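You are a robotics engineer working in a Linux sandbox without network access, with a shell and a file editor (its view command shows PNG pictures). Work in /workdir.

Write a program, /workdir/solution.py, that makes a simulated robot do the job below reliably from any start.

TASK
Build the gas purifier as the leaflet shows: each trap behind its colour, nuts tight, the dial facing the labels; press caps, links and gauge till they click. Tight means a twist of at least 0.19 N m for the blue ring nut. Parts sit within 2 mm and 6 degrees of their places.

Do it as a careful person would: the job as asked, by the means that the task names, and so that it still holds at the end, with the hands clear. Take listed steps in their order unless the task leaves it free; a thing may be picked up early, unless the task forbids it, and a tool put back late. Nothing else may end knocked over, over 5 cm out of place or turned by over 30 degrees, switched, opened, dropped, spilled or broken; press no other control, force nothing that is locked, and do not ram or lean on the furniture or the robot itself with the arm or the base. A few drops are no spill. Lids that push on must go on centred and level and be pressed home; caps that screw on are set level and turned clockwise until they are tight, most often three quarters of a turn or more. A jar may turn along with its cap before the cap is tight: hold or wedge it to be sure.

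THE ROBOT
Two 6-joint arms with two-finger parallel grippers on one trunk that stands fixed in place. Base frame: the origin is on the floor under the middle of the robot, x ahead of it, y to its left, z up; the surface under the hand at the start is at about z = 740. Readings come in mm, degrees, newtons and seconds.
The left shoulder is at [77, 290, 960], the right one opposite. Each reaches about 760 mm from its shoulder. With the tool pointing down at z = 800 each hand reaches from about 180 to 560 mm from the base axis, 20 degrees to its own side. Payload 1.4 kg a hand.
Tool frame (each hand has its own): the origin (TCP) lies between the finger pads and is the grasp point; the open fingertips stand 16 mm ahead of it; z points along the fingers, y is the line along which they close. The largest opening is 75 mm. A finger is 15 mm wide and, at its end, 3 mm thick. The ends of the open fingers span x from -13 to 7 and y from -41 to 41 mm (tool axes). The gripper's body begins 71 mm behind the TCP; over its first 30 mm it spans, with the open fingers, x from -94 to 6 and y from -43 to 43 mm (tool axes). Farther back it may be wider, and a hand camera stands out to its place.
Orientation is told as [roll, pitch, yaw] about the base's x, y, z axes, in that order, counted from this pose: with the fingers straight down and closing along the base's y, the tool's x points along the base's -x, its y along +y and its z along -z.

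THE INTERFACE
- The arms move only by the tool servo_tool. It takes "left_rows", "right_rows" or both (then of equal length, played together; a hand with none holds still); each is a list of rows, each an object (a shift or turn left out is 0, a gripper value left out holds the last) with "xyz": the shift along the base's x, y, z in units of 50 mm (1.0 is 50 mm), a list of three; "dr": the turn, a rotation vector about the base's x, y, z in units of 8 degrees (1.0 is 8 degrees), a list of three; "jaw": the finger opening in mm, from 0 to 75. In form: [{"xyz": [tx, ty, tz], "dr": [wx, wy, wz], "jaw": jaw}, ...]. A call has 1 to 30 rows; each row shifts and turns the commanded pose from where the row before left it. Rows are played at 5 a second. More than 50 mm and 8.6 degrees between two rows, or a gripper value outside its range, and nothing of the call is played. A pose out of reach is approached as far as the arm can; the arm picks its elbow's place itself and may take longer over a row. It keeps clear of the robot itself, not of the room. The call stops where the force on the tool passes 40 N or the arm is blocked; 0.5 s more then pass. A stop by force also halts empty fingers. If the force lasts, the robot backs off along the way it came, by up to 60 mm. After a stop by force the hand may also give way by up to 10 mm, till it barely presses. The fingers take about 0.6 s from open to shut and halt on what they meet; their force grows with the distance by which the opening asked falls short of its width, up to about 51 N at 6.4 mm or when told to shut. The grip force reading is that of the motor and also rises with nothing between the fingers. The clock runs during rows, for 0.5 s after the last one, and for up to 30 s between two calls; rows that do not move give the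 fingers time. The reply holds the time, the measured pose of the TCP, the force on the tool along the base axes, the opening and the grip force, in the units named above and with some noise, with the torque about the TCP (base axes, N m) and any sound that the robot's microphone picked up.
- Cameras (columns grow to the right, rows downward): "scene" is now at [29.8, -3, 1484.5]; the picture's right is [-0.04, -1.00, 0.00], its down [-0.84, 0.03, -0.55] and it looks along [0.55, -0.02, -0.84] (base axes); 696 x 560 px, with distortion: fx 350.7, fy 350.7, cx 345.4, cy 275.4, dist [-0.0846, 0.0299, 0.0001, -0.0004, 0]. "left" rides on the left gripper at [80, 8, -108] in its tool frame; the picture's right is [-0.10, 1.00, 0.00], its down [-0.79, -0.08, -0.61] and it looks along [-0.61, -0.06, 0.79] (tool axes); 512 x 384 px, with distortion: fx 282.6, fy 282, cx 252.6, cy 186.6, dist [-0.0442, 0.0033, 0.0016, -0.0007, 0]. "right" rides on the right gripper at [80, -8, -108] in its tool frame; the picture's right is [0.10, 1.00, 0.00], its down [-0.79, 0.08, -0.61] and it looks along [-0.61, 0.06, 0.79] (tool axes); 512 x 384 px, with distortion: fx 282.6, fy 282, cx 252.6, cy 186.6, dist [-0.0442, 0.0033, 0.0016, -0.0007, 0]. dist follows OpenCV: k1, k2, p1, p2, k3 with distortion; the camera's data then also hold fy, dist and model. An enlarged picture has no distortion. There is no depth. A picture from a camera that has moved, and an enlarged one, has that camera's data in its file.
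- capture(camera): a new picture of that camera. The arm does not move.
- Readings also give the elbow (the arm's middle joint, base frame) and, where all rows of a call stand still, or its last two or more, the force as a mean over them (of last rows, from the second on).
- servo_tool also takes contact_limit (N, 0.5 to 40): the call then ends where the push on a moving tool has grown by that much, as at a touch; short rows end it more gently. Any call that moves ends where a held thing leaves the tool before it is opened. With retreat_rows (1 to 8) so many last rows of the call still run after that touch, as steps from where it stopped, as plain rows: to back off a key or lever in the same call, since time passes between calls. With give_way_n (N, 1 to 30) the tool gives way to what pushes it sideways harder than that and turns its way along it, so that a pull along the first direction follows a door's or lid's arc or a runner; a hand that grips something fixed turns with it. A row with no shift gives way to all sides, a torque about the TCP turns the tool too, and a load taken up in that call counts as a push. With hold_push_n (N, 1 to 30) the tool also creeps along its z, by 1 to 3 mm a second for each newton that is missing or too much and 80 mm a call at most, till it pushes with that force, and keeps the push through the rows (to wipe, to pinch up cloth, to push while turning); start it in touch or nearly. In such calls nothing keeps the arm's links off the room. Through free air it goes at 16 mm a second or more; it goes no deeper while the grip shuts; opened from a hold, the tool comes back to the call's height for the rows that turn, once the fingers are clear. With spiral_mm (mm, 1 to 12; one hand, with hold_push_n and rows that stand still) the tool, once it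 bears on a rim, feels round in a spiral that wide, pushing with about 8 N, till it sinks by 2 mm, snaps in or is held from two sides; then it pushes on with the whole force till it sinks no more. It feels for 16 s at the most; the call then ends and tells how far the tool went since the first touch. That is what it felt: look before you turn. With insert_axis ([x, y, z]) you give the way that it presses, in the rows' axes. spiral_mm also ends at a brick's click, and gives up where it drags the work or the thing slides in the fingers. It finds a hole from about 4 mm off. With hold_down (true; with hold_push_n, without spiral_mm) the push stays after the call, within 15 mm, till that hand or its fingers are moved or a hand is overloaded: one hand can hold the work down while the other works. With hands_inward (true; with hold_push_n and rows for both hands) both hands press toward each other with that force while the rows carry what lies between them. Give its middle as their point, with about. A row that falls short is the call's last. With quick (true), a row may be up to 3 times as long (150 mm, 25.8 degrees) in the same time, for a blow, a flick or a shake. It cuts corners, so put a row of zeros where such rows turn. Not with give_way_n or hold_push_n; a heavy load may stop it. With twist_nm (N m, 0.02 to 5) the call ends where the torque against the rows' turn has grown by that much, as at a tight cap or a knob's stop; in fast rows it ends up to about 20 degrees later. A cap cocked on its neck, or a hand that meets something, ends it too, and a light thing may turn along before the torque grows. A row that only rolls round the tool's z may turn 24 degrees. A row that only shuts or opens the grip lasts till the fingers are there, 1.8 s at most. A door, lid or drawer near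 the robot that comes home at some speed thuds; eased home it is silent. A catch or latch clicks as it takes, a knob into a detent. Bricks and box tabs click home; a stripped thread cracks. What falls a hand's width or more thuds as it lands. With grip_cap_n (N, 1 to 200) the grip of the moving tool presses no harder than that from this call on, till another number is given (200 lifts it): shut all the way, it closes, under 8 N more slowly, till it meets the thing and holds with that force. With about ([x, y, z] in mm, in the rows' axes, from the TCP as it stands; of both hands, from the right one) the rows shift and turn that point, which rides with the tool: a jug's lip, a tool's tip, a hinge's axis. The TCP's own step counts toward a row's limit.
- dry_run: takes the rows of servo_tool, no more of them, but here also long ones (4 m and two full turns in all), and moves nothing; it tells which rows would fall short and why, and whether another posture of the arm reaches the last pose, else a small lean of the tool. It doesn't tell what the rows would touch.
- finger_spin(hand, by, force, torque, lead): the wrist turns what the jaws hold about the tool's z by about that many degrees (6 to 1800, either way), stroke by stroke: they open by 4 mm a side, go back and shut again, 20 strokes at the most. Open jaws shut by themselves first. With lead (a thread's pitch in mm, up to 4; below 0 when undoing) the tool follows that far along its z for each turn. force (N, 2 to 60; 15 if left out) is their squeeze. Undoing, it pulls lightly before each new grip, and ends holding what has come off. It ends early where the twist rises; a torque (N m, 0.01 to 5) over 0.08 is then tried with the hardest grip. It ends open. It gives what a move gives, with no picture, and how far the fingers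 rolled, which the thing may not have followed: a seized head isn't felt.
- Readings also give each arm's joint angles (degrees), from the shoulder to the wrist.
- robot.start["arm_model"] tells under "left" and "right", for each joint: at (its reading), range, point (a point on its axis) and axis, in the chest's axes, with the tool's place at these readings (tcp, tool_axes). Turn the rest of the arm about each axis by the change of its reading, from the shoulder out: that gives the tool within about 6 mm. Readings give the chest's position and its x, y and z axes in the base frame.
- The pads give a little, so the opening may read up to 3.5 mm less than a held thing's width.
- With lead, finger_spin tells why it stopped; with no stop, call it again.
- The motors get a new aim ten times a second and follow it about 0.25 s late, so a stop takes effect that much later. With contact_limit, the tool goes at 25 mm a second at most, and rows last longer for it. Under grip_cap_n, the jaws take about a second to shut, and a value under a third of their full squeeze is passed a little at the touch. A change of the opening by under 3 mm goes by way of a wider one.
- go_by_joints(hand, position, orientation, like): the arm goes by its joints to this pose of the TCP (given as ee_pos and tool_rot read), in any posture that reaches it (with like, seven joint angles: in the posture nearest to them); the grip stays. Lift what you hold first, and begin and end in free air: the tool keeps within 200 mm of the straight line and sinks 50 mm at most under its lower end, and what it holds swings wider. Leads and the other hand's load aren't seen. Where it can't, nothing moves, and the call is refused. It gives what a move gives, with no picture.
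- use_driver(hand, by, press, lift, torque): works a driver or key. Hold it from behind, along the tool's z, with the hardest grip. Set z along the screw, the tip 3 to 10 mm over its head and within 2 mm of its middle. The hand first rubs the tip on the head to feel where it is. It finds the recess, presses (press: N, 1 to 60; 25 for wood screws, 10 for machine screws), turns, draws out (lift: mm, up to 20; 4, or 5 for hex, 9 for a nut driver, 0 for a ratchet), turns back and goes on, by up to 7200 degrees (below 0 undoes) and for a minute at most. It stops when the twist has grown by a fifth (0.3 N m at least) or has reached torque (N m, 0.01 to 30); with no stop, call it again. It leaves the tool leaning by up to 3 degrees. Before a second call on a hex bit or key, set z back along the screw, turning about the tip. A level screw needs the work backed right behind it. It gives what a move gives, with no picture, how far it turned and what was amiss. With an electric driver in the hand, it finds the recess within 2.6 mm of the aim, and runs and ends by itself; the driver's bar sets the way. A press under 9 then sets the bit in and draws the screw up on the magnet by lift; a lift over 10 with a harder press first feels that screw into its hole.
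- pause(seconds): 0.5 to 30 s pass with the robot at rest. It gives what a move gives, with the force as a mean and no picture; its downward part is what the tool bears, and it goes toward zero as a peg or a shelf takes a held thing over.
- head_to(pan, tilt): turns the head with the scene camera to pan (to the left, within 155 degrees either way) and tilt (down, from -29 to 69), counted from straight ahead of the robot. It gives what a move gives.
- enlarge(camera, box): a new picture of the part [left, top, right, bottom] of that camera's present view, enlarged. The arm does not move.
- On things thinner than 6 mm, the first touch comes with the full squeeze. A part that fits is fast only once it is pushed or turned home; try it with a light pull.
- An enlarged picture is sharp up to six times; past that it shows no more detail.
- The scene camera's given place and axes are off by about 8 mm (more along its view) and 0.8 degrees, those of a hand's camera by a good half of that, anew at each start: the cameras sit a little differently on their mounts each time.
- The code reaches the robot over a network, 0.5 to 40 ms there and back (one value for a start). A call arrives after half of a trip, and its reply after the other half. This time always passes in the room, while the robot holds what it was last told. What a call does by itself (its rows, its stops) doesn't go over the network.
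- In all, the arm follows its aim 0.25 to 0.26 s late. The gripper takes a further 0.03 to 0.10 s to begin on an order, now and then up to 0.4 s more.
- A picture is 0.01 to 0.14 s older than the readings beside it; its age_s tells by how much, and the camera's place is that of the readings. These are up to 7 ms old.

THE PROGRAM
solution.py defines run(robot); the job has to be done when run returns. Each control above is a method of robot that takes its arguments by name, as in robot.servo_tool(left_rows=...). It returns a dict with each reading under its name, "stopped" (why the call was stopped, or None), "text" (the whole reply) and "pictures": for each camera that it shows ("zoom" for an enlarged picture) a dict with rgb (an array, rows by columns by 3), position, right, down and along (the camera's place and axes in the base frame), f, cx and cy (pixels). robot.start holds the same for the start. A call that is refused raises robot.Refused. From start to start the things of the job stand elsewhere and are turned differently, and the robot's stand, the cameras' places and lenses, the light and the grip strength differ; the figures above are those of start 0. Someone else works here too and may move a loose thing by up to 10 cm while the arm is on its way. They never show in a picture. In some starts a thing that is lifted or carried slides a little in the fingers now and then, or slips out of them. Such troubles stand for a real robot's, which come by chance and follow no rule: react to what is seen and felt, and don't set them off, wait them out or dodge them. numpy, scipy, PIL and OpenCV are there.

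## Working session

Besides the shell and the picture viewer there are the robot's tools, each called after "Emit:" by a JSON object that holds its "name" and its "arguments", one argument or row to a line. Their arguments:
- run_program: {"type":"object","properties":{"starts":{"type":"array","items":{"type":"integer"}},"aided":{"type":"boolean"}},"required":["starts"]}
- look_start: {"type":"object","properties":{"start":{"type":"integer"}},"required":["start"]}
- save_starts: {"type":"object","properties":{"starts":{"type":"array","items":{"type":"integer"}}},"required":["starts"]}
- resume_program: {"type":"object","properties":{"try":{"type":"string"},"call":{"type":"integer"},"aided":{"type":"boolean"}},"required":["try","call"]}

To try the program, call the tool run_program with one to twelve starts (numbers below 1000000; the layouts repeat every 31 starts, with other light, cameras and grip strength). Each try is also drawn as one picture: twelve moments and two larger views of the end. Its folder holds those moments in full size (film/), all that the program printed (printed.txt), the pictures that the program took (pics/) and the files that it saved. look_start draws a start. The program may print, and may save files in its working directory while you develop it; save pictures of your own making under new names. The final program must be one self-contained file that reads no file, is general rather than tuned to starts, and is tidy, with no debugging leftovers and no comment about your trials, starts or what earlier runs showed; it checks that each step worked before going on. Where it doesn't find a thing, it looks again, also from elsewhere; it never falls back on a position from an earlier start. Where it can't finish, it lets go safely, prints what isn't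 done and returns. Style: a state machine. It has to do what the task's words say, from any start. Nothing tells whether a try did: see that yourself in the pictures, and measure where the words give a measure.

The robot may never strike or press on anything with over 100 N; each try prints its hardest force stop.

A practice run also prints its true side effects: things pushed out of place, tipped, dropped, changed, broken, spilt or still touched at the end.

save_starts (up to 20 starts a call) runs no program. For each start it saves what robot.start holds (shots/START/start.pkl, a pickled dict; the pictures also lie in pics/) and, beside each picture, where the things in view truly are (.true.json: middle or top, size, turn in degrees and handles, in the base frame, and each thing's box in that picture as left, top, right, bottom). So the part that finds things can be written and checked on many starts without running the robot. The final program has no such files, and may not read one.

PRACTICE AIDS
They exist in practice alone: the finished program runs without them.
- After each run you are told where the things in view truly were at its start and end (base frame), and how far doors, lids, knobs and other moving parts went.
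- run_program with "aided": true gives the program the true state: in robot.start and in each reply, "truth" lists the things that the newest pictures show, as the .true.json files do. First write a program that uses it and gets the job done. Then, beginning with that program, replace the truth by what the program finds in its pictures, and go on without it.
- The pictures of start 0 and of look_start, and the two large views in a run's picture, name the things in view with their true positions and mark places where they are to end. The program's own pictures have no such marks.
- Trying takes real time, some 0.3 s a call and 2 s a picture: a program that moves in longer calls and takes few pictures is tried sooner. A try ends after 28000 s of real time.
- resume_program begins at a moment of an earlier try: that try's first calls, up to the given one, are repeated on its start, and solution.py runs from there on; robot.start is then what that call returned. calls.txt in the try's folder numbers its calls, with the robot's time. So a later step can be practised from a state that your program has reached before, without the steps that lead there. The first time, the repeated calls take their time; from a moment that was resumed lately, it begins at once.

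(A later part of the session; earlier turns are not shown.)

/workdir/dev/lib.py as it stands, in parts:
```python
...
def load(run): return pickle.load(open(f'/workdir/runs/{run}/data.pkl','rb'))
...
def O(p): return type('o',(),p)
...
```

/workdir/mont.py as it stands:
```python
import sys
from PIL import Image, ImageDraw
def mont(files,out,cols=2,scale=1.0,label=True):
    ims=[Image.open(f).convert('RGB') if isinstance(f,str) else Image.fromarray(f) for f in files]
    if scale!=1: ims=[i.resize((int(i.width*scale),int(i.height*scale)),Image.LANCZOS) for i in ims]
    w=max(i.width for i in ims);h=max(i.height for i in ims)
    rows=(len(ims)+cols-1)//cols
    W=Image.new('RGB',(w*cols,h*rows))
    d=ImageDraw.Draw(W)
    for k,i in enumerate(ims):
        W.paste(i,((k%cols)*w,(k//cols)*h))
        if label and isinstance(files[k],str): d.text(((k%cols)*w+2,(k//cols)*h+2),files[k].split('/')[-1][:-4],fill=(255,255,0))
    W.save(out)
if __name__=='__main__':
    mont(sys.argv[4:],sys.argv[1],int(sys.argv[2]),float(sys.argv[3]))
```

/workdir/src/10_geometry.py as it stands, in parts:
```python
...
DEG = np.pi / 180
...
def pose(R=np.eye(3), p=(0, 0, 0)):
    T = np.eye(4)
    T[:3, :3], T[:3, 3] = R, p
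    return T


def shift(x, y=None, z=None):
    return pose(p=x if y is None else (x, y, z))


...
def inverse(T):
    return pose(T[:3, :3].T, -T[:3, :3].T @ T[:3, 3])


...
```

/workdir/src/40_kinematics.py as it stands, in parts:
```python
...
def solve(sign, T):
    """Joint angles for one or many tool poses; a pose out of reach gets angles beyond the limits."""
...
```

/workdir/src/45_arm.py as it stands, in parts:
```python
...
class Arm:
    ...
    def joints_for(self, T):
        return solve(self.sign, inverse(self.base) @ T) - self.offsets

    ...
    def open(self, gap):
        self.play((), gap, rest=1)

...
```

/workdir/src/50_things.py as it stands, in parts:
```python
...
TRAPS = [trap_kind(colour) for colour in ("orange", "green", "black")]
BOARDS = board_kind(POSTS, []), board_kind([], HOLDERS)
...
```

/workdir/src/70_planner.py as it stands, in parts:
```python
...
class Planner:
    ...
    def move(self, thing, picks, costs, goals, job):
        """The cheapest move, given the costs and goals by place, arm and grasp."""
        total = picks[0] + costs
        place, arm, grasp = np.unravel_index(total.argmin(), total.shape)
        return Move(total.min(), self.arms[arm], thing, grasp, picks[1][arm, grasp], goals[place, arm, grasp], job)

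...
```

Emit:
{"name": "run_program", "arguments": {
  "starts": [32,33,34,37,41,53],
  "aided": true
}}

```text
start 32: the program ran to its end; ended at 2014 s after 1983 calls; force stops 0; side effects: none; picture: runs/034_start32/film.png
truly, at the start (base frame, mm): purifier plate middle [566.0, 91.0, 763.0], turned -89.0 degrees; seal disc middle [453.0, 481.0, 757.0], turned -90.0 degrees; orange moisture trap middle [533.0, 347.0, 793.0], turned -67.0 degrees; clear guard sleeve middle [354.0, 384.0, 785.0], turned -178.0 degrees; seal disc middle [453.0, 405.0, 757.0], turned -90.0 degrees; green oxygen trap middle [559.0, 560.0, 785.0], turned 175.0 degrees; clear guard sleeve middle [613.0, 405.0, 793.0], turned -90.0 degrees; seal disc middle [453.0, 329.0, 757.0], turned -90.0 degrees; black hydrocarbon trap middle [530.0, 423.0, 793.0], turned -60.0 degrees; clear guard sleeve middle [613.0, 329.0, 793.0], turned -90.0 degrees; blue ring nut middle [457.0, -129.0, 757.0], turned -90.0 degrees; sleeve cap middle [559.0, -283.0, 755.0], turned -67.0 degrees; blue ring nut middle [457.0, -205.0, 757.0], turned -90.0 degrees; sleeve cap middle [439.0, -45.0, 747.0], turned 168.0 degrees; blue ring nut middle [457.0, -281.0, 757.0], turned -90.0 degrees; sleeve cap middle [593.0, -392.0, 747.0], turned 51.0 degrees
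truly, at the end (base frame, mm): purifier plate middle [565.0, 91.0, 763.0], turned -90.0 degrees; seal disc middle [591.0, 174.0, 770.0], turned -125.0 degrees; orange moisture trap middle [590.0, 175.0, 818.0], turned -88.0 degrees; clear guard sleeve middle [591.0, 7.0, 823.0], turned 139.0 degrees; seal disc middle [591.0, 7.0, 770.0], turned 165.0 degrees; green oxygen trap middle [590.0, 90.0, 818.0], turned 131.0 degrees; clear guard sleeve middle [591.0, 174.0, 823.0], turned -123.0 degrees; black hydrocarbon trap middle [591.0, 6.0, 818.0], turned -101.0 degrees; clear guard sleeve middle [591.0, 90.0, 823.0], turned -107.0 degrees; blue ring nut middle [591.0, 91.0, 776.0], turned -41.0 degrees; sleeve cap middle [591.0, 90.0, 866.0], turned 2.0 degrees; blue ring nut middle [590.0, 175.0, 776.0], turned -65.0 degrees; sleeve cap middle [591.0, 174.0, 866.0], turned -152.0 degrees; blue ring nut middle [591.0, 7.0, 776.0], turned -61.0 degrees; sleeve cap middle [591.0, 7.0, 866.0], turned 91.0 degrees; copper link middle [534.0, 132.0, 783.0], turned -90.0 degrees
The purifier is built.

start 33: the program ran to its end; ended at 814 s after 856 calls; force stops 0; side effects: none; picture: runs/034_start33/film.png
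truly, at the start (base frame, mm): purifier plate middle [451.0, 69.0, 763.0], turned -177.0 degrees; seal disc middle [403.0, 431.0, 757.0], turned -90.0 degrees; orange moisture trap middle [483.0, 279.0, 793.0], turned -90.0 degrees; clear guard sleeve middle [279.0, 359.0, 759.0], turned -96.0 degrees; seal disc middle [403.0, 355.0, 757.0], turned -90.0 degrees; green oxygen trap middle [483.0, 431.0, 793.0], turned -90.0 degrees; clear guard sleeve middle [563.0, 355.0, 793.0], turned -90.0 degrees; seal disc middle [403.0, 279.0, 757.0], turned -90.0 degrees; black hydrocarbon trap middle [478.0, 341.0, 793.0], turned 151.0 degrees; clear guard sleeve middle [306.0, 203.0, 785.0], turned 150.0 degrees; blue ring nut middle [409.0, -152.0, 757.0], turned -50.0 degrees; sleeve cap middle [512.0, -96.0, 747.0], turned -59.0 degrees; blue ring nut middle [407.0, -255.0, 757.0], turned -90.0 degrees; sleeve cap middle [670.0, -297.0, 747.0], turned -60.0 degrees; blue ring nut middle [407.0, -331.0, 757.0], turned -90.0 degrees; sleeve cap middle [571.0, -385.0, 751.0], turned -101.0 degrees
truly, at the end (base frame, mm): purifier plate middle [451.0, 69.0, 763.0], turned -177.0 degrees; seal disc middle [453.0, 42.0, 770.0], turned 105.0 degrees; orange moisture trap middle [536.0, 47.0, 818.0], turned -126.0 degrees; clear guard sleeve middle [279.0, 359.0, 759.0], turned -96.0 degrees; seal disc middle [368.0, 39.0, 770.0], turned -149.0 degrees; green oxygen trap middle [452.0, 42.0, 818.0], turned -146.0 degrees; clear guard sleeve middle [535.0, 47.0, 823.0], turned -127.0 degrees; seal disc middle [537.0, 47.0, 770.0], turned -133.0 degrees; black hydrocarbon trap middle [368.0, 38.0, 818.0], turned 105.0 degrees; clear guard sleeve middle [452.0, 42.0,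 823.0], turned 133.0 degrees; blue ring nut middle [414.0, -151.0, 757.0], turned -51.0 degrees; sleeve cap middle [512.0, -96.0, 747.0], turned -59.0 degrees; blue ring nut middle [411.0, -254.0, 757.0], turned -91.0 degrees; sleeve cap middle [670.0, -297.0, 747.0], turned -60.0 degrees; blue ring nut middle [409.0, -330.0, 757.0], turned -91.0 degrees; sleeve cap middle [572.0, -386.0, 751.0], turned -103.0 degrees

start 34: the program ran to its end; ended at 2085 s after 1958 calls; force stops 0; side effects: none; picture: runs/034_start34/film.png
truly, at the start (base frame, mm): purifier plate middle [553.0, 70.0, 763.0], turned 3.0 degrees; seal disc middle [453.0, 481.0, 757.0], turned -90.0 degrees; orange moisture trap middle [533.0, 329.0, 793.0], turned -90.0 degrees; clear guard sleeve middle [525.0, 255.0, 785.0], turned -173.0 degrees; seal disc middle [453.0, 405.0, 757.0], turned -90.0 degrees; green oxygen trap middle [533.0, 481.0, 793.0], turned -90.0 degrees; clear guard sleeve middle [362.0, 373.0, 785.0], turned -158.0 degrees; seal disc middle [453.0, 329.0, 757.0], turned -90.0 degrees; black hydrocarbon trap middle [529.0, 387.0, 793.0], turned 127.0 degrees; clear guard sleeve middle [465.0, 261.0, 785.0], turned -88.0 degrees; blue ring nut middle [457.0, -129.0, 757.0], turned -90.0 degrees; sleeve cap middle [343.0, 71.0, 747.0], turned 105.0 degrees; blue ring nut middle [457.0, -205.0, 757.0], turned -90.0 degrees; sleeve cap middle [701.0, -294.0, 747.0], turned -36.0 degrees; blue ring nut middle [457.0, -281.0, 757.0], turned -90.0 degrees; sleeve cap middle [533.0, -58.0, 747.0], turned -45.0 degrees
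truly, at the end (base frame, mm): purifier plate middle [550.0, 117.0, 763.0], turned 14.0 degrees; seal disc middle [625.0, 163.0, 770.0], turned -125.0 degrees; orange moisture trap middle [462.0, 121.0, 818.0], turned -76.0 degrees; clear guard sleeve middle [462.0, 122.0, 823.0], turned 172.0 degrees; seal disc middle [544.0, 142.0, 770.0], turned 150.0 degrees; green oxygen trap middle [544.0, 142.0, 818.0], turned -76.0 degrees; clear guard sleeve middle [625.0, 163.0, 823.0], turned 126.0 degrees; seal disc middle [462.0, 121.0, 770.0], turned 140.0 degrees; black hydrocarbon trap middle [626.0, 163.0, 818.0], turned 147.0 degrees; clear guard sleeve middle [544.0, 142.0, 823.0], turned -96.0 degrees; blue ring nut middle [625.0, 163.0, 776.0], turned -55.0 degrees; sleeve cap middle [625.0, 163.0, 866.0], turned 129.0 degrees; blue ring nut middle [544.0, 142.0, 776.0], turned -127.0 degrees; sleeve cap middle [462.0, 122.0, 866.0], turned 68.0 degrees; blue ring nut middle [463.0, 122.0, 776.0], turned -43.0 degrees; sleeve cap middle [544.0, 142.0, 866.0], turned -22.0 degrees

start 37: the program ran to its end; ended at 2000 s after 1922 calls; force stops 1, the hardest at 40 N; side effects: none; picture: runs/034_start37/film.png
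truly, at the start (base frame, mm): purifier plate middle [510.0, 100.0, 763.0], turned -90.0 degrees; seal disc middle [403.0, 481.0, 757.0], turned -90.0 degrees; orange moisture trap middle [483.0, 329.0, 793.0], turned -90.0 degrees; clear guard sleeve middle [318.0, 519.0, 785.0], turned 130.0 degrees; seal disc middle [403.0, 405.0, 757.0], turned -90.0 degrees; green oxygen trap middle [455.0, 586.0, 756.0], turned 21.0 degrees; clear guard sleeve middle [389.0, 563.0, 785.0], turned -163.0 degrees; seal disc middle [403.0, 329.0, 757.0], turned -90.0 degrees; black hydrocarbon trap middle [483.0, 405.0, 793.0], turned -90.0 degrees; clear guard sleeve middle [371.0, 215.0, 785.0], turned 54.0 degrees; blue ring nut middle [407.0, -129.0, 757.0], turned -90.0 degrees; sleeve cap middle [313.0, 91.0, 747.0], turned -1.0 degrees; blue ring nut middle [407.0, -205.0, 757.0], turned -90.0 degrees; sleeve cap middle [643.0, -212.0, 747.0], turned 179.0 degrees; blue ring nut middle [407.0, -281.0, 757.0], turned -90.0 degrees; sleeve cap middle [446.0, -355.0, 747.0], turned 155.0 degrees
truly, at the end (base frame, mm): purifier plate middle [506.0, 99.0, 763.0], turned -91.0 degrees; seal disc middle [531.0, 15.0, 770.0], turned -130.0 degrees; orange moisture trap middle [533.0, 182.0, 818.0], turned -111.0 degrees; clear guard sleeve middle [531.0, 98.0, 823.0], turned 69.0 degrees; seal disc middle [531.0, 99.0, 770.0], turned 69.0 degrees; green oxygen trap middle [532.0, 99.0, 818.0], turned -162.0 degrees; clear guard sleeve middle [530.0, 14.0, 823.0], turned 128.0 degrees; seal disc middle [533.0, 183.0, 770.0], turned -168.0 degrees; black hydrocarbon trap middle [530.0, 15.0, 818.0], turned -130.0 degrees; clear guard sleeve middle [533.0, 183.0, 823.0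], turned 62.0 degrees; blue ring nut middle [531.0, 15.0, 776.0], turned -70.0 degrees; sleeve cap middle [533.0, 183.0, 866.0], turned 27.0 degrees; blue ring nut middle [533.0, 183.0, 776.0], turned -60.0 degrees; sleeve cap middle [530.0, 14.0, 866.0], turned -151.0 degrees; blue ring nut middle [532.0, 99.0, 776.0], turned -31.0 degrees; sleeve cap middle [531.0, 98.0, 866.0], turned -135.0 degrees

start 41: the program ran to its end; ended at 1690 s after 1748 calls; force stops 0; side effects: none; picture: runs/034_start41/film.png
truly, at the start (base frame, mm): purifier plate middle [490.0, -59.0, 763.0], turned 90.0 degrees; seal disc middle [403.0, 331.0, 757.0], turned -90.0 degrees; orange moisture trap middle [483.0, 179.0, 793.0], turned -90.0 degrees; clear guard sleeve middle [341.0, 412.0, 785.0], turned 12.0 degrees; seal disc middle [403.0, 255.0, 757.0], turned -90.0 degrees; green oxygen trap middle [484.0, 409.0, 785.0], turned -118.0 degrees; clear guard sleeve middle [563.0, 255.0, 793.0], turned -90.0 degrees; seal disc middle [403.0, 179.0, 757.0], turned -90.0 degrees; black hydrocarbon trap middle [483.0, 255.0, 793.0], turned -90.0 degrees; clear guard sleeve middle [621.0, -27.0, 785.0], turned -157.0 degrees; blue ring nut middle [387.0, -281.0, 757.0], turned -99.0 degrees; sleeve cap middle [355.0, 22.0, 747.0], turned -79.0 degrees; blue ring nut middle [407.0, -355.0, 757.0], turned -90.0 degrees; sleeve cap middle [318.0, -108.0, 747.0], turned 141.0 degrees; blue ring nut middle [407.0, -431.0, 757.0], turned -90.0 degrees; sleeve cap middle [605.0, -196.0, 747.0], turned 140.0 degrees
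truly, at the end (base frame, mm): purifier plate middle [468.0, -43.0, 763.0], turned 87.0 degrees; seal disc middle [447.0, 42.0, 770.0], turned -124.0 degrees; orange moisture trap middle [436.0, -125.0, 818.0], turned -123.0 degrees; clear guard sleeve middle [442.0, -42.0, 823.0], turned -51.0 degrees; seal disc middle [437.0, -125.0, 770.0], turned -132.0 degrees; green oxygen trap middle [442.0, -42.0, 818.0], turned -171.0 degrees; clear guard sleeve middle [447.0, 43.0, 823.0], turned -114.0 degrees; seal disc middle [442.0, -41.0, 770.0], turned -3.0 degrees; black hydrocarbon trap middle [447.0, 43.0, 818.0], turned -123.0 degrees; clear guard sleeve middle [437.0, -125.0, 823.0], turned -160.0 degrees; blue ring nut middle [447.0, 43.0, 776.0], turned -33.0 degrees; sleeve cap middle [437.0, -125.0, 866.0], turned -104.0 degrees; blue ring nut middle [442.0, -41.0, 776.0], turned 16.0 degrees; sleeve cap middle [442.0, -42.0, 866.0], turned 137.0 degrees; blue ring nut middle [437.0, -125.0, 776.0], turned -104.0 degrees; sleeve cap middle [447.0, 43.0, 866.0], turned -163.0 degrees
Not done: link, gauge. Last trouble: the plate is not in view.

start 53: the program ran to its end; ended at 1716 s after 1683 calls; force stops 0; side effects: none; picture: runs/034_start53/film.png
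truly, at the start (base frame, mm): purifier plate middle [430.0, 29.0, 763.0], turned 179.0 degrees; seal disc middle [353.0, 381.0, 757.0], turned -90.0 degrees; orange moisture trap middle [433.0, 229.0, 793.0], turned -90.0 degrees; clear guard sleeve middle [246.0, 184.0, 785.0], turned -102.0 degrees; seal disc middle [353.0, 305.0, 757.0], turned -90.0 degrees; green oxygen trap middle [414.0, 444.0, 785.0], turned -177.0 degrees; clear guard sleeve middle [252.0, 351.0, 785.0], turned -178.0 degrees; seal disc middle [353.0, 229.0, 757.0], turned -90.0 degrees; black hydrocarbon trap middle [433.0, 305.0, 793.0], turned -90.0 degrees; clear guard sleeve middle [341.0, 147.0, 785.0], turned -159.0 degrees; blue ring nut middle [344.0, -220.0, 757.0], turned 24.0 degrees; sleeve cap middle [567.0, -81.0, 747.0], turned 173.0 degrees; blue ring nut middle [357.0, -305.0, 757.0], turned -90.0 degrees; sleeve cap middle [580.0, -283.0, 747.0], turned -99.0 degrees; blue ring nut middle [357.0, -381.0, 757.0], turned -90.0 degrees; sleeve cap middle [532.0, -190.0, 753.0], turned 65.0 degrees
truly, at the end (base frame, mm): purifier plate middle [429.0, 25.0, 763.0], turned -179.0 degrees; seal disc middle [430.0, 0.0, 770.0], turned -88.0 degrees; orange moisture trap middle [514.0, 0.0, 818.0], turned -109.0 degrees; clear guard sleeve middle [430.0, -1.0, 823.0], turned 179.0 degrees; seal disc middle [514.0, 0.0, 770.0], turned -111.0 degrees; green oxygen trap middle [430.0, -1.0, 818.0], turned 123.0 degrees; clear guard sleeve middle [346.0, -2.0, 823.0], turned 131.0 degrees; seal disc middle [346.0, -2.0, 770.0], turned 111.0 degrees; black hydrocarbon trap middle [346.0, -2.0, 818.0], turned -139.0 degrees; clear guard sleeve middle [513.0, 0.0, 823.0],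 turned 175.0 degrees; blue ring nut middle [514.0, 0.0, 776.0], turned 45.0 degrees; sleeve cap middle [430.0, -1.0, 866.0], turned 154.0 degrees; blue ring nut middle [346.0, -2.0, 776.0], turned 0.0 degrees; sleeve cap middle [346.0, -2.0, 866.0], turned 2.0 degrees; blue ring nut middle [430.0, -1.0, 776.0], turned -21.0 degrees; sleeve cap middle [513.0, 0.0, 866.0], turned 22.0 degrees
Not done: link, gauge. Last trouble: go_by_joints was refused: it found no way there; nothing moved.
```

```bash
cd /workdir; ./S 034
```

```text
== 034_start32 1 The purifier is built. moves 40 dabs 20 4 4 4 1 1 1 1 1 1 1 4 1 16 3 12 2 1 -1 2 
  c73 seal left : INSERT the seal does not go in
  c147 seal left : CARRY the seal sits badly in the fingers
  c243 seal left : CARRY the seal sits badly in the fingers
  c339 seal left : CARRY the seal sits badly in the fingers
  c1744 gauge left : GRASP the fingers missed the gauge
  c1767 gauge left : GRASP  2 (left hand): the held thing left the tool; the commanded p
  c1789 gauge left : GRASP the fingers missed the gauge
  c1821 gauge left : INSERT  3 (left hand): the held thing left the tool; the commanded p
  c1869 gauge left : APPROACH the gauge is not where it was
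== 034_start33 2  moves 20 dabs 20 20 20 20 1 1 2 1 1 1 1 1 
  c73 seal left : INSERT the seal does not go in
  c152 seal left : INSERT the seal does not go in
  c265 seal left : INSERT the seal does not go in
  c344 seal left : INSERT the seal does not go in
  c544 seal right : CHECK the seal does not sit at its seat
  c759 sleeve left : APPROACH head pan, tilt: [-0.1, 58.0]
  c780 sleeve left : GRASP head pan, tilt: [-0.1, 58.0]
  c792 sleeve left : APPROACH head pan, tilt: [-0.1, 58.0]
  c812 sleeve left : GRASP head pan, tilt: [-0.1, 58.0]
  c824 sleeve left : APPROACH head pan, tilt: [-0.1, 58.0]
  c844 sleeve left : GRASP head pan, tilt: [-0.1, 58.0]
== 034_start34 3  moves 35 dabs 5 3 1 1 1 1 1 1 1 1 1 19 3 1 2 1 12 
  c92 seal left : CARRY the seal sits badly in the fingers
  c191 seal left : CARRY the seal sits badly in the fingers
  c575 nut left : TIGHTEN the fingers missed the nut
  c602 nut left : TIGHTEN the fingers missed the nut
  c1850 gauge right : GRASP the fingers missed the gauge
  c1865 gauge right : APPROACH the gauge is not where it was
  c1882 gauge left : APPROACH the gauge is not where it was
  c1905 gauge right : GRASP the fingers missed the gauge
  c1920 gauge left : APPROACH the gauge is not where it was
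  c1943 gauge right : GRASP the fingers missed the gauge
== 034_start37 6  moves 23 dabs 1 2 1 11 1 2 1 1 1 1 1 1 1 1 6 2 
  c105 seal left : CARRY the seal sits badly in the fingers
  c160 seal left : INSERT  6 (left hand): the force on the tool passed its limit at 40 
  c1402 link left :  ! heard: thud
  c1443 link left : SEARCH not found: link
  c1552 link left : SEARCH not found: link
  c1629 link left : SEARCH not found: link
  c1706 link left : SEARCH not found: link
  c1784 link left : SEARCH not found: link
  c1861 link left : SEARCH not found: link
== 034_start41 10 Not done: link, gauge. Last trouble: the plate is not in view. moves 26 dabs 1 4 20 2 1 1 1 1 1 1 1 1 1 1 1 1 4 
  c283 seal left : INSERT the seal does not go in
  c1555 link left : LOOK the plate is not in view
  c1564 link left : LOOK the plate is not in view
  c1572 link left : LOOK the plate is not in view
  c1580 link left : LOOK the plate is not in view
  c1588 link left : LOOK the plate is not in view
  c1596 link left : LOOK the plate is not in view
  c1604 link left : LOOK the plate is not in view
  c1612 link left : LOOK the plate is not in view
  c1620 link left : LOOK the plate is not in view
  c1628 link left : LOOK the plate is not in view
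  c1636 link left : LOOK the plate is not in view
== 034_start53 22 Not done: link, gauge. Last trouble: go_by_joints was refused: it found no way there; nothing moved. moves 28 dabs 20 8 5 1 1 1 1 1 1 1 1 2 1 2 11 7 1 
  c73 seal left : INSERT the seal does not go in
  c147 seal left : CARRY the seal sits badly in the fingers
  c193 seal right : GRASP the fingers missed the seal
  c325 seal left : CARRY the seal sits badly in the fingers
  c600 sleeve left : CARRY head pan, tilt: [0.0, 58.0]
  c1656 link right : GRASP head pan, tilt: [0.0, 58.0]
  c1657 link right : RECOVER head pan, tilt: [0.0, 58.0]
  c1659 link right : RECOVER head pan, tilt: [0.0, 58.0]
  c1661 link right : RECOVER go_by_joints was refused: it found no way there; nothing moved
  c1662 link right : RECOVER go_by_joints was refused: it found no way there; nothing moved
  c1663 link right : RECOVER go_by_joints was refused: it found no way there; nothing moved
  c1664 link right : RECOVER go_by_joints was refused: it found no way there; nothing moved
```

```bash
cd /workdir && for d in runs/034_*; do echo $d $(stat -c %y $d/v/001* | cut -c12-19) $(stat -c %y $d/log.txt | cut -c12-19) $(tail -1 $d/log.txt); done; cat > R <<'E'
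#!/bin/sh
# R run from to [maxmiss]: compact log between calls
/workdir/L $1 | awk -v a=$2 -v b=$3 -v mm=${4:-6} '/^[A-Z_]* c[0-9]/{c=substr($2,2)+0;n=0} /^ miss/{if(++n>mm)next} c>=a&&c<b&&!/^(LOOK|CHOOSE|RECOVER|RELEASE|APPROACH|CHECK)/' | sed 's/ fix0[^ ]*//;s/\. / /g;s/\.\]/]/g;s/ t[0-9]*$//' | cut -c1-${W:-150}
E
chmod +x R; ./R 034_start32 58 240 9;./R 034_start33 58 100 12
```

```text
runs/034_start32 19:37:42 20:37:44 END cpu 95.50 MB 199
runs/034_start33 19:38:32 19:55:33 END cpu 65.06 MB 210
runs/034_start34 19:37:55 20:42:34 END cpu 80.69 MB 196
runs/034_start37 19:38:04 20:35:44 END cpu 100.25 MB 205
runs/034_start41 19:38:32 20:29:07 END cpu 88.02 MB 204
runs/034_start53 19:37:57 20:34:53 END cpu 64.67 MB 217
MOVE seal left cost5.6 g6 [468 471 757] p16>16 seat [600 163 768] 
 #14 absorb 0.60/977 [-1.4 1.1 -0.3][0.6 0.4 0.1]
 #15 approach 0.78/133 [0.3 0.3 0.1][-0 -0.1 -0]
GRASP c64
 gap 33.80
CARRY c68
 #16 see_load 0.72/113 [-1 0.7 0.6][-3.8 0.5 -1]
 miss [-1.6 -2.3 33.8][-3.5 0.6 -1.1] #17 0.72/114 F [0.7 -0.3 0.7] true[-0.9 0.7 0.7]4
INSERT c73
 miss [-1.1 2.5 11][0.1 0.5 -0.7] #18 0.68/115 F [-2.3 0.3 0.5] true[-0.4 0.1 0.5]1
 miss [0.8 -2 10.3][0.1 0.1 -1.1] #19 0.65/115 F [1.3 -0.5 2.7] true[-0.3 0.5 0.2]0
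 miss [0.7 -0.2 9.8][-0 0.2 -0.7] #20 0.68/115 F [0.8 -0.2 4.4] true[-0.2 -0.2 -0.3]0
 miss [-2.9 0.9 11.2][0.4 0.5 -0.9] #21 0.65/115 F [1.5 -0.8 7.1] true[0.3 -0.2 0.3]1
 miss [1.2 -1.2 9.9][0 -0.1 -1] #22 0.67/115 F [2.4 -0.3 4.5] true[0.3 -0.3 -0.4]0
 miss [0.5 0.9 9.1][0.1 0.1 -1] #23 0.66/115 F [0.9 0.2 3.5] true[0 0.7 0.4]0
 miss [0 0.2 9.8][-0.3 0.1 -1.1] #24 0.68/115 F [-0.1 0.3 4.2] true[-0.6 0.4 -0.3]0
 miss [-3 -0.1 11.2][0.2 0.1 -1.1] #25 0.69/115 F [0.2 -0.5 5.3] true[-0.5 0.7 0.3]0
 miss [1.2 0.5 9.2][-0 -0.1 -0.8] #26 0.69/115 F [0 0.1 3.1] true[-0.7 0 0.3]0
SETBACK INSERT the seal does not go in
 plate 0.80 #39
MOVE seal left cost7.2 g6 [600 164 779] p16>16 seat [600 163 768] 
CARRY c147
 #40 see_load 0.71/115 [0.2 -0.1 -0.2][-0.1 -0.1 -0]
 miss [-3 -4.1 30.3][-0.1 0.3 -1.2] #41 0.71/115 F [2 -0.7 0.5] true[-0.6 0.8 0.2]1
SETBACK CARRY the seal sits badly in the fingers
 plate 0.80 #42
MOVE seal left cost8.1 g6 [597 159 801] p16>16 table [360 80 739] 
CARRY c163
 #43 see_load 0.75/115 [0 0 0][0.1 -0.1 0]
 miss [0.3 -0.2 22.6][0.3 -0.1 -0.6] #44 0.76/115 F [0.8 -0.5 -0.7] true[-0.9 1.3 -0.4]1
SET_DOWN c168
 miss [-0.1 0.7 6][-0.1 0.1 -0.9] #45 0.76/115 F [0.5 0.7 0.9] true[-0.5 1.4 0.2]0
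 miss [-1.3 -0.5 2.2][0 0.1 -1.1] #46 0.77/115 F [-1.1 0.3 6.5] true[-1.3 1.6 -0.1]0
 plate 0.80 #47
MOVE seal left cost6.5 g7 [359 80 742] p24>24 seat [600 163 768] 
 #48 absorb 0.52/1488 [0.8 -0.8 0.6][0.1 0.1 0]
 #49 approach 0.80/134 [-0.1 0.3 0.7][-0.2 -0.1 -0]
GRASP c193
 gap 33.50
CARRY c197
 #50 see_load 0.73/99 [0.2 0 -0.4][-0.3 -0.5 -0]
 miss [-3 -2.6 30.4][-0.3 -0.1 -0.3] #51 0.73/101 F [-2.5 0.7 0.3] true[-0.5 0.2 0.1]0
INSERT c202
 miss [0.1 2.5 14.2][-0.2 0.1 0] #52 0.71/100 F [-0.4 0.3 -0.2] true[0.4 0.1 -0.7]0
 miss [-0.6 -1.2 10.2][0.1 0.1 -0] #53 0.68/100 F [0.4 0 1.7] true[0.1 -0.2 -0.7]0
 miss [0.8 -0.8 10][-0.1 0.3 0] #54 0.68/100 F [-0.2 -1.2 3.3] true[0.6 0.3 -0.5]1
 miss [0.3 -0.4 9.2][0.1 0.1 0.1] #55 0.69/100 F [-1 0.6 4.1] true[0.1 -0.1 -0.7]0
 miss [0.3 0.2 8.4][0.1 -0 -0.1] #56 0.68/96 F [0 0.8 4.4] true[0.2 0.4 -0.9]0
 #57 absorb 0.75/989 [0.3 1.1 1.2][-0 -0.1 0.1]
 #58 check 0.74/61 [0.2 0.2 0.2][-0.2 -0.6 -0]
 plate 0.80 #59
MOVE seal left cost6.5 g7 [465 319 757] p24>24 seat [599 79 768] 
 #60 absorb 0.57/1763 [-0.3 0.1 -2][0.3 0.1 -0.1]
 #61 approach 0.79/134 [-0.2 -0.2 0.8][-0.1 -0.1 0]
GRASP c239
 gap 35.10
MOVE seal left cost6.0 g6 [396 278 757] p16>16 seat [532 48 768] 
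 #14 absorb 0.53/1932 [-1.4 0.2 0.6][0.2 0.3 -0.1]
 #15 approach 0.74/135 [0.3 -0.2 0.2][-0 -0.2 0]
GRASP c64
 gap 33.90
CARRY c68
 #16 see_load 0.64/109 [0.2 0.6 0.5][-3.4 0.9 -0.7]
 miss [-4.1 2.4 31.9][-3.1 1.8 -0.6] #17 0.64/108 F [-2.3 1.7 -0.7] true[-0.2 -1 0.6]4
INSERT c73
 miss [-0.5 0.1 14.8][0.1 0.6 -0.6] #18 0.72/108 F [0.3 0.9 0.6] true[-0.7 -0.5 -0.3]1
 miss [-0.3 -0.8 9.6][-0.2 0.2 -0.9] #19 0.65/109 F [0.2 1.1 3.4] true[0.1 -0.6 -0.1]0
 miss [-0.8 0.1 9.8][0.1 0.3 -0.8] #20 0.65/109 F [-0.7 0.9 3.5] true[-0.4 -0.6 -0.3]0
 miss [0.5 0.1 9.9][0.3 -0.1 -0.7] #21 0.66/109 F [1.2 0.5 4.7] true[0.2 -0.5 0.6]0
 miss [0.6 -1.7 9.6][-0.1 0 -0.6] #22 0.63/109 F [0.5 0.8 4.7] true[-0.8 -0.7 -0.1]0
 miss [-0.5 0.8 9.7][-0.1 -0 -0.7] #23 0.65/109 F [0.4 0.6 4.9] true[0.2 -0.2 -0.2]0
 miss [0.6 -0.1 9.7][0 0.1 -0.6] #24 0.64/109 F [-1.6 0.3 2.4] true[0.2 -0.3 -0.2]0
 miss [-1 0 9.7][-0.5 -0.2 -0.6] #25 0.64/109 F [0.7 -0.1 3.6] true[-0.2 -0.5 -0.2]0
 miss [0.2 -1.6 9.6][-0.1 0.1 -0.8] #26 0.64/109 F [0.9 0.4 3.6] true[-0.4 -0.9 -0.1]0
 miss [0.9 -0.6 9.8][0 0.1 -0.7] #27 0.65/109 F [-0.5 0.2 2.6] true[-0.1 -0.8 -0.3]0
 miss [-1.4 0.3 9.9][-0.2 0.1 -0.8] #28 0.63/109 F [-0.9 0.9 1.2] true[0.2 -0.8 0.6]0
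 miss [1.8 -1 10.2][-0.1 -0.2 -0.8] #29 0.66/109 F [0.5 -0.3 0.1] true[0 -0.4 0.3]0
SETBACK INSERT the seal does not go in
```

```bash
cd /workdir && ./R 034_start33 515 590 9 | cut -c1-120; echo; ./R 034_start37 96 175 9| cut -c1-120
```

```text
MOVE seal right cost4.9 g4 [321 -160 742] p0>0 seat [364 37 768] 
 #142 absorb 0.58/1053 [-2.9 -1.2 0.4][-0.3 0.5 0.4]
 #143 approach 0.74/134 [0.1 0.5 0][0.1 -0 -0]
GRASP c522
 gap 33.80
CARRY c526
 #144 see_load 0.58/108 [-0.2 -0.1 0.2][-0.2 -0.1 0]
 miss [-1.4 -0.3 30.6][-0.3 -0.1 0.1] #145 0.58/108 F [-1.6 -1.9 -0.2] true[-0 -0.4 0.9]0
INSERT c531
 miss [-1.6 0.4 13.9][-0 -0.1 0] #146 0.59/108 F [0.6 -0.8 0.5] true[0.2 -1.1 0.6]0
 miss [1.5 -0.6 9.1][-0.3 -0.3 -0.1] #147 0.61/108 F [-1.1 -0.7 1.5] true[0.1 -1 1.4]1
 miss [1 0.5 8.1][0 0 -0] #148 0.60/108 F [-0.5 0.2 1.6] true[-0.5 -0.2 1.4]0
 #149 absorb 0.77/739 [0.1 -0.2 0.7][-0 -0 -0.1]
 #150 check 0.62/73 [-0.5 -0 4.3][1.1 0.8 -0]
SETBACK CHECK the seal does not sit at its seat
 plate 0.79 MISSING seal #151
INSPECT c558
 #152 absorb 0.58/2563 [-0.3 -0.1 -0.6][-0.2 0.4 -0.3]
 plate 0.78 #153
MOVE orange trap left cost1.4 g12 [474 278 794] p24>24 seat [532 48 773] 
 #154 absorb 0.59/1173 [0.1 0.9 -0][0.3 -0.3 -0]
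 #155 approach 0.71/262 [2.3 0.5 -1.4][0.2 -0.6 0]
GRASP c577
 gap 28.40
CARRY c581
 #156 see_load 0.57/200 [-0.7 0.4 0.6][-0.1 -0.1 -0]
 miss [-5.3 4.2 24.1][0.5 0.8 -0.2] #157 0.57/200 F [-2.5 0.7 -0.8] true[-0.6 -0.3 0.9]1
INSERT c586
 miss [-3.1 1.8 6.6][0.4 0.7 0] #158 0.61/200 F [-0.1 0.1 -0.5] true[-0.7 0 0.4]1
 miss [0.9 -0.3 -0.1][-0.1 0.3 -0.1] #159 0.62/184 F [-0.2 0.9 1.1] true[-0.4 -0.1 0.1]1

GRASP c101
 gap 34.40
CARRY c105
 #25 see_load 0.65/112 [1.5 -0.8 1.4][3.3 -1 0.5]
 miss [0.6 2.3 32][3.7 -1.3 0.7] #26 0.64/108 F [-3.1 1 0.2] true[-0.6 -0.2 -0.5]4
SETBACK CARRY the seal sits badly in the fingers
 plate 0.78 #27
MOVE seal left cost6.9 g5 [536 109 802] p8>8 table [380 140 739] 
CARRY c121
 #28 see_load 0.69/108 [-0.1 0 0][-0 -0 -0]
 miss [2.7 -2.5 21.5][-0 -0.1 0.4] #29 0.69/108 F [0.4 0.3 -0.1] true[-0.7 0.5 0.6]0
SET_DOWN c126
 miss [-1.9 0.2 5.2][-0.2 0.2 0.3] #30 0.68/108 F [0.8 0 0.5] true[-1 -0.2 -0.1]0
 miss [-1.8 0.3 2][0.3 -0.1 0.6] #31 0.65/108 F [-1.4 0.8 5.9] true[-1.2 -0.3 0.1]1
 plate 0.78 #32
MOVE seal left cost5.4 g4 [378 140 742] p0>0 seat [535 107 768] 
 #33 absorb 0.70/1721 [0.1 0.7 1.1][0 0.1 0.1]
 #34 approach 0.76/133 [0.2 -0.1 0.4][-0.1 -0.1 -0]
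GRASP c151
 gap 34.60
CARRY c155
 #35 see_load 0.61/109 [-0 0.2 -0.1][0.4 -0.3 0]
 miss [-5.6 2.2 26.7][0.8 0.2 -0.4] #36 0.61/109 F [-2.1 0.6 0] true[-0.4 -0.1 0.8]1
INSERT c160
 miss [-1.1 3.9 11.4][0 0.4 0.4] #37 0.58/109 F [0.9 0.1 0.6] true[0 0.1 0.1]0
 miss [-3.2 -2.4 11.1][-0.2 0.4 -0.1] #38 0.52/109 F [1.8 -1 2.3] true[0.2 0.4 0.4]0
 miss [3.1 -4.6 10.4][-1.7 -0.8 -0.9] #39 0.58/109 F [-12.3 5.1 5.2] true[-1.1 0.5 1.1]2
 ! STOP stopped in row 6 (left hand): the force on the tool passed its limit at 40 N (the readings are from after the st
SETBACK INSERT stopped in row 6 (left hand): the force on the tool passed its limit at 40 
 plate 0.72 #40
```

```bash
cd /workdir && ./R 034_start33 755 795 3; sed -n '761,762p' runs/034_start33/calls.txt | cut -c1-300;  echo; ./R 034_start53 590 606 3; ./R 034_start53 1590 1660 2 | cut -c1-130
```

```text
MOVE sleeve left cost7.2 g4 [270 355 759] p35>58 table [340 -80 740] 
SETBACK APPROACH head pan, tilt: [-0.1, 58.0]
 plate 0.66 #200
MOVE sleeve left cost7.4 g3 [270 355 759] p22>70 table [500 300 748] 
 #201 absorb 0.39/1852 [-2.7 -0.3 0.7][-0.1 0.5 -0.4]
 reconsider [269.5 355.2 759.2]/92(0.38) [269.6 355.3 759.3]/92(0.39) #202
 #203 approach 0.50/402 [-0 0.2 0.9][-0 1 -0]
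GRASP c780
SETBACK GRASP head pan, tilt: [-0.1, 58.0]
 plate 0.66 #204
MOVE sleeve left cost7.7 g4 [270 356 760] p34>58 table [340 -80 740] 
SETBACK APPROACH head pan, tilt: [-0.1, 58.0]
761 743.3 s go_by_joints
762 745.9 s servo_tool

MOVE sleeve left cost2.3 g10 [263 352 785] p8>8 seat [356 5 778] 
 #145 absorb 0.50/934 [-0.2 0.4 -1.9][0 -0.2 -0.1]
 #146 approach 0.60/402 [-0.7 0 1.5][-0.1 -1.1 -0]
GRASP c596
 gap 35.00
CARRY c600
SETBACK CARRY head pan, tilt: [0.0, 58.0]
 plate 0.67 #147
 plate 0.59 #246
MOVE link left cost2.6 g38 [397 138 760] p20>20 seat [481 57 763] 
 #247 absorb 0.49/2169 [0.2 -0.5 -0.2][-0.4 0.1 -0.3]
 #248 approach 0.66/163 [0.3 -0 -1.5][-0.2 -0.5 0.3]
GRASP c1614
 gap 5.80
CARRY c1619
 #249 see_load 0.67/105 [-0.8 1 2.2][-2.2 -1.4 -0.7]
 miss [-3.9 -0.3 33][-2.2 -0.8 -0.7] #250 0.69/89 F [-0.2 0.9 -0.9] 
INSERT c1624
 miss [-2.1 0.1 12.1][0.2 0.3 -0.1] #251 0.67/90 F [0.9 -0.4 0.2] 
 miss [-0.8 0.3 3.9][0.4 0.8 -0.3] #252 0.64/79 F [0.7 0.6 -0.9] 
PRESS c1630
 ! heard: snap
 miss [-0.6 0.5 1.3][-0.1 0.2 -0.1] #253 0.60/79 F [-1.1 0.5 3.2] 
 HOME link left 38 [0.1 0.4 -1.5]
 #254 absorb 0.62/1145 [1.1 1.3 0.7][-0.1 -0.1 0.2]
 #255 check 0.67/109 [-0 0.2 -0.4][0 0.5 -0.5]
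 plate 0.54 #256
MOVE link right cost9.2 g17 [278 -343 746] p41>54 table [440 260 748] 
 #257 absorb 0.42/294 [-2.8 -3.9 3.6][-0.6 0.3 -0.1]
 reconsider [278.4 -342.8 746.4]/95(0.48) [278.2 -342.9 746.4]/95(0.38) #258
 #259 approach 0.40/243 [-0.3 0.4 1.1][1.1 -2.3 0.5]
GRASP c1656
SETBACK GRASP head pan, tilt: [0.0, 58.0]
SETBACK RECOVER head pan, tilt: [0.0, 58.0]
SETBACK RECOVER head pan, tilt: [0.0, 58.0]
```

```bash
cd /workdir && grep "STOP" runs/034_start37/log.txt | cut -c1-500; sed -n '160,174p' runs/034_start37/calls.txt | tr '\n' ';'; ls runs/034_start37/film runs/034_start53/film | tr '\n' ' '; grep -rn "out of reach" runs/0[012]*/printed.txt runs/0[012]*/log.txt 2>/dev/null | head -3 | cut -c1-600; ./V 034_start37 3 420 36 38 39 
```

```text
  ! STOP stopped in row 6 (left hand): the force on the tool passed its limit at 40 N (the readings are from after the stop); the commanded pose is now the measured one
160 178.8 s enlarge;161 181.1 s servo_tool;162 181.1 s enlarge;163 181.2 s enlarge;164 184.1 s servo_tool;165 184.1 s enlarge;166 184.2 s enlarge;167 187.1 s servo_tool;168 187.1 s enlarge;169 187.1 s enlarge;170 188.8 s servo_tool;171 189.6 s go_by_joints;172 193.1 s servo_tool;173 196.4 s servo_tool;174 196.4 s enlarge;runs/034_start37/film: 00_0s.png 01_74s.png 02_126s.png 03_184s.png 04_297s.png 05_461s.png 06_703s.png 07_917s.png 08_1132s.png 09_1321s.png 10_1626s.png 11_2000s.png  runs/034_start53/film: 00_0s.png 01_62s.png 02_109s.png 03_158s.png 04_261s.png 05_412s.png 06_626s.png 07_814s.png 08_1001s.png 09_1169s.png 10_1438s.png 11_1716s.png runs/011_start9/printed.txt:19:    raise Setback(reply["stopped"] or "a pose was out of reach")
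runs/011_start9/printed.txt:20:<run_path>.Setback: a pose was out of reach
runs/021_start9/log.txt:23:left hand out of reach, approached as far as the arm can: row 6 (row 6: joint 6 at its end (1 is at the shoulder); short by 11.0 mm and 2.0 degrees)
```

View /tmp/a.jpg

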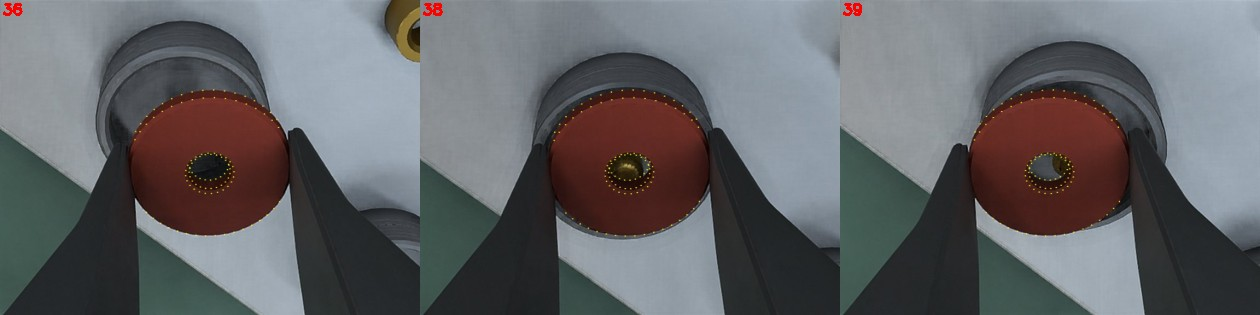

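```bash
cd /workdir && cat >> dev/lib.py <<'E'
import json
def cam_of(f):
    j=json.load(open(f));return pose(Rotation.from_matrix(np.c_[j['right'],j['down'],j['along']]).as_matrix(),j['position'])
def snapshot(run,call):
    ids={**{k:v for k,v in globals().items() if isinstance(v,(type,Kind))},**{f'T{i}':k for i,k in enumerate([*TRAPS,*BOARDS])},'link':O(dict(readings={},sounds=[]))}
    class U(pickle.Unpickler):
        def persistent_load(s,k): return ids[k]
    fs=sorted(int(os.path.basename(f)[:-4]) for f in glob.glob(f'/workdir/runs/{run}/s/*'));n=max(f for f in fs if f<=call)
    return U(open(f'/workdir/runs/{run}/s/{n}.pkl','rb')).load()[0]
E
ls runs/034_start37/pics | sed -n '130,160p' | tr '\n' ' '; cat > /tmp/t.py <<'E'
from lib import *
b=snapshot('034_start37',160);a=b.arms[0];print(a.offsets/DEG)
for f in sorted(glob.glob('/workdir/runs/034_start37/pics/*.json'))[60:100]:
    C=cam_of(f)
    if C[2,3]<1300: print(os.path.basename(f),solve(1,C@inverse(a.given_mount))/DEG)
q=a.joints_for(shift(0,0,14)@b.move.goal@inverse(b.grip));print(q/DEG,(a.joints_for(shift(0,0,24)@b.move.goal@inverse(b.grip))-q)/DEG)
print([j['range'] for j in pickle.load(open('/workdir/shots/6/start.pkl','rb'))['arm_model']['left']['joints']])
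E
cd dev && python3 - < /tmp/t.py | tail -16
```

```text
105_zoom.png 106_zoom.json 106_zoom.png 107_zoom.json 107_zoom.png 108_zoom.json 108_zoom.png 109_zoom.json 109_zoom.png 115_zoom.json 115_zoom.png 116_zoom.json 116_zoom.png 124_zoom.json 124_zoom.png 125_zoom.json 125_zoom.png 1268_zoom.json 1268_zoom.png 1269_zoom.json 1269_zoom.png 126_zoom.json 126_zoom.png 1270_zoom.json 1270_zoom.png 1271_zoom.json 1271_zoom.png 1272_zoom.json 1272_zoom.png 1273_zoom.json 1273_zoom.png 125_zoom.json [-23.11  65.56 -50.77  63.62   0.2   -4.12]
126_zoom.json [-23.11  65.56 -50.77  63.62   0.2   -4.12]
1280_zoom.json [-40.98  23.8   27.09  27.76  -0.78  -2.4 ]
1281_zoom.json [-40.98  23.8   27.09  27.76  -0.78  -2.4 ]
1288_zoom.json [-13.59  52.06 -45.5   72.24  -0.5   -3.63]
1289_zoom.json [-13.59  52.06 -45.5   72.24  -0.5   -3.63]
1290_zoom.json [-13.59  52.06 -45.5   72.24  -0.5   -3.63]
1292_zoom.json [-13.67  53.67 -44.34  69.9   -0.36  -3.78]
1293_zoom.json [-13.67  53.67 -44.34  69.9   -0.36  -3.78]
1295_zoom.json [-14.11  53.42 -42.33  67.91   0.    -4.04]
1296_zoom.json [-14.09  53.42 -42.3   67.9    0.    -4.04]
1298_zoom.json [-14.13  53.27 -41.32  67.05   0.08  -4.07]
1299_zoom.json [-14.13  53.26 -41.32  67.05   0.08  -4.07]
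1306_zoom.json [-14.03  54.83 -52.41  76.75   0.04  -4.02]
1307_zoom.json [-14.03  54.82 -52.41  76.75   0.04  -4.02]
[-18.6   67.78 -49.97  68.79  -0.43 -69.53] [ 0.01 -0.26 -1.76  2.02  0.    0.01]Traceback (most recent call last):
  File "<stdin>", line 7, in <module>
KeyError: 'joints'
```

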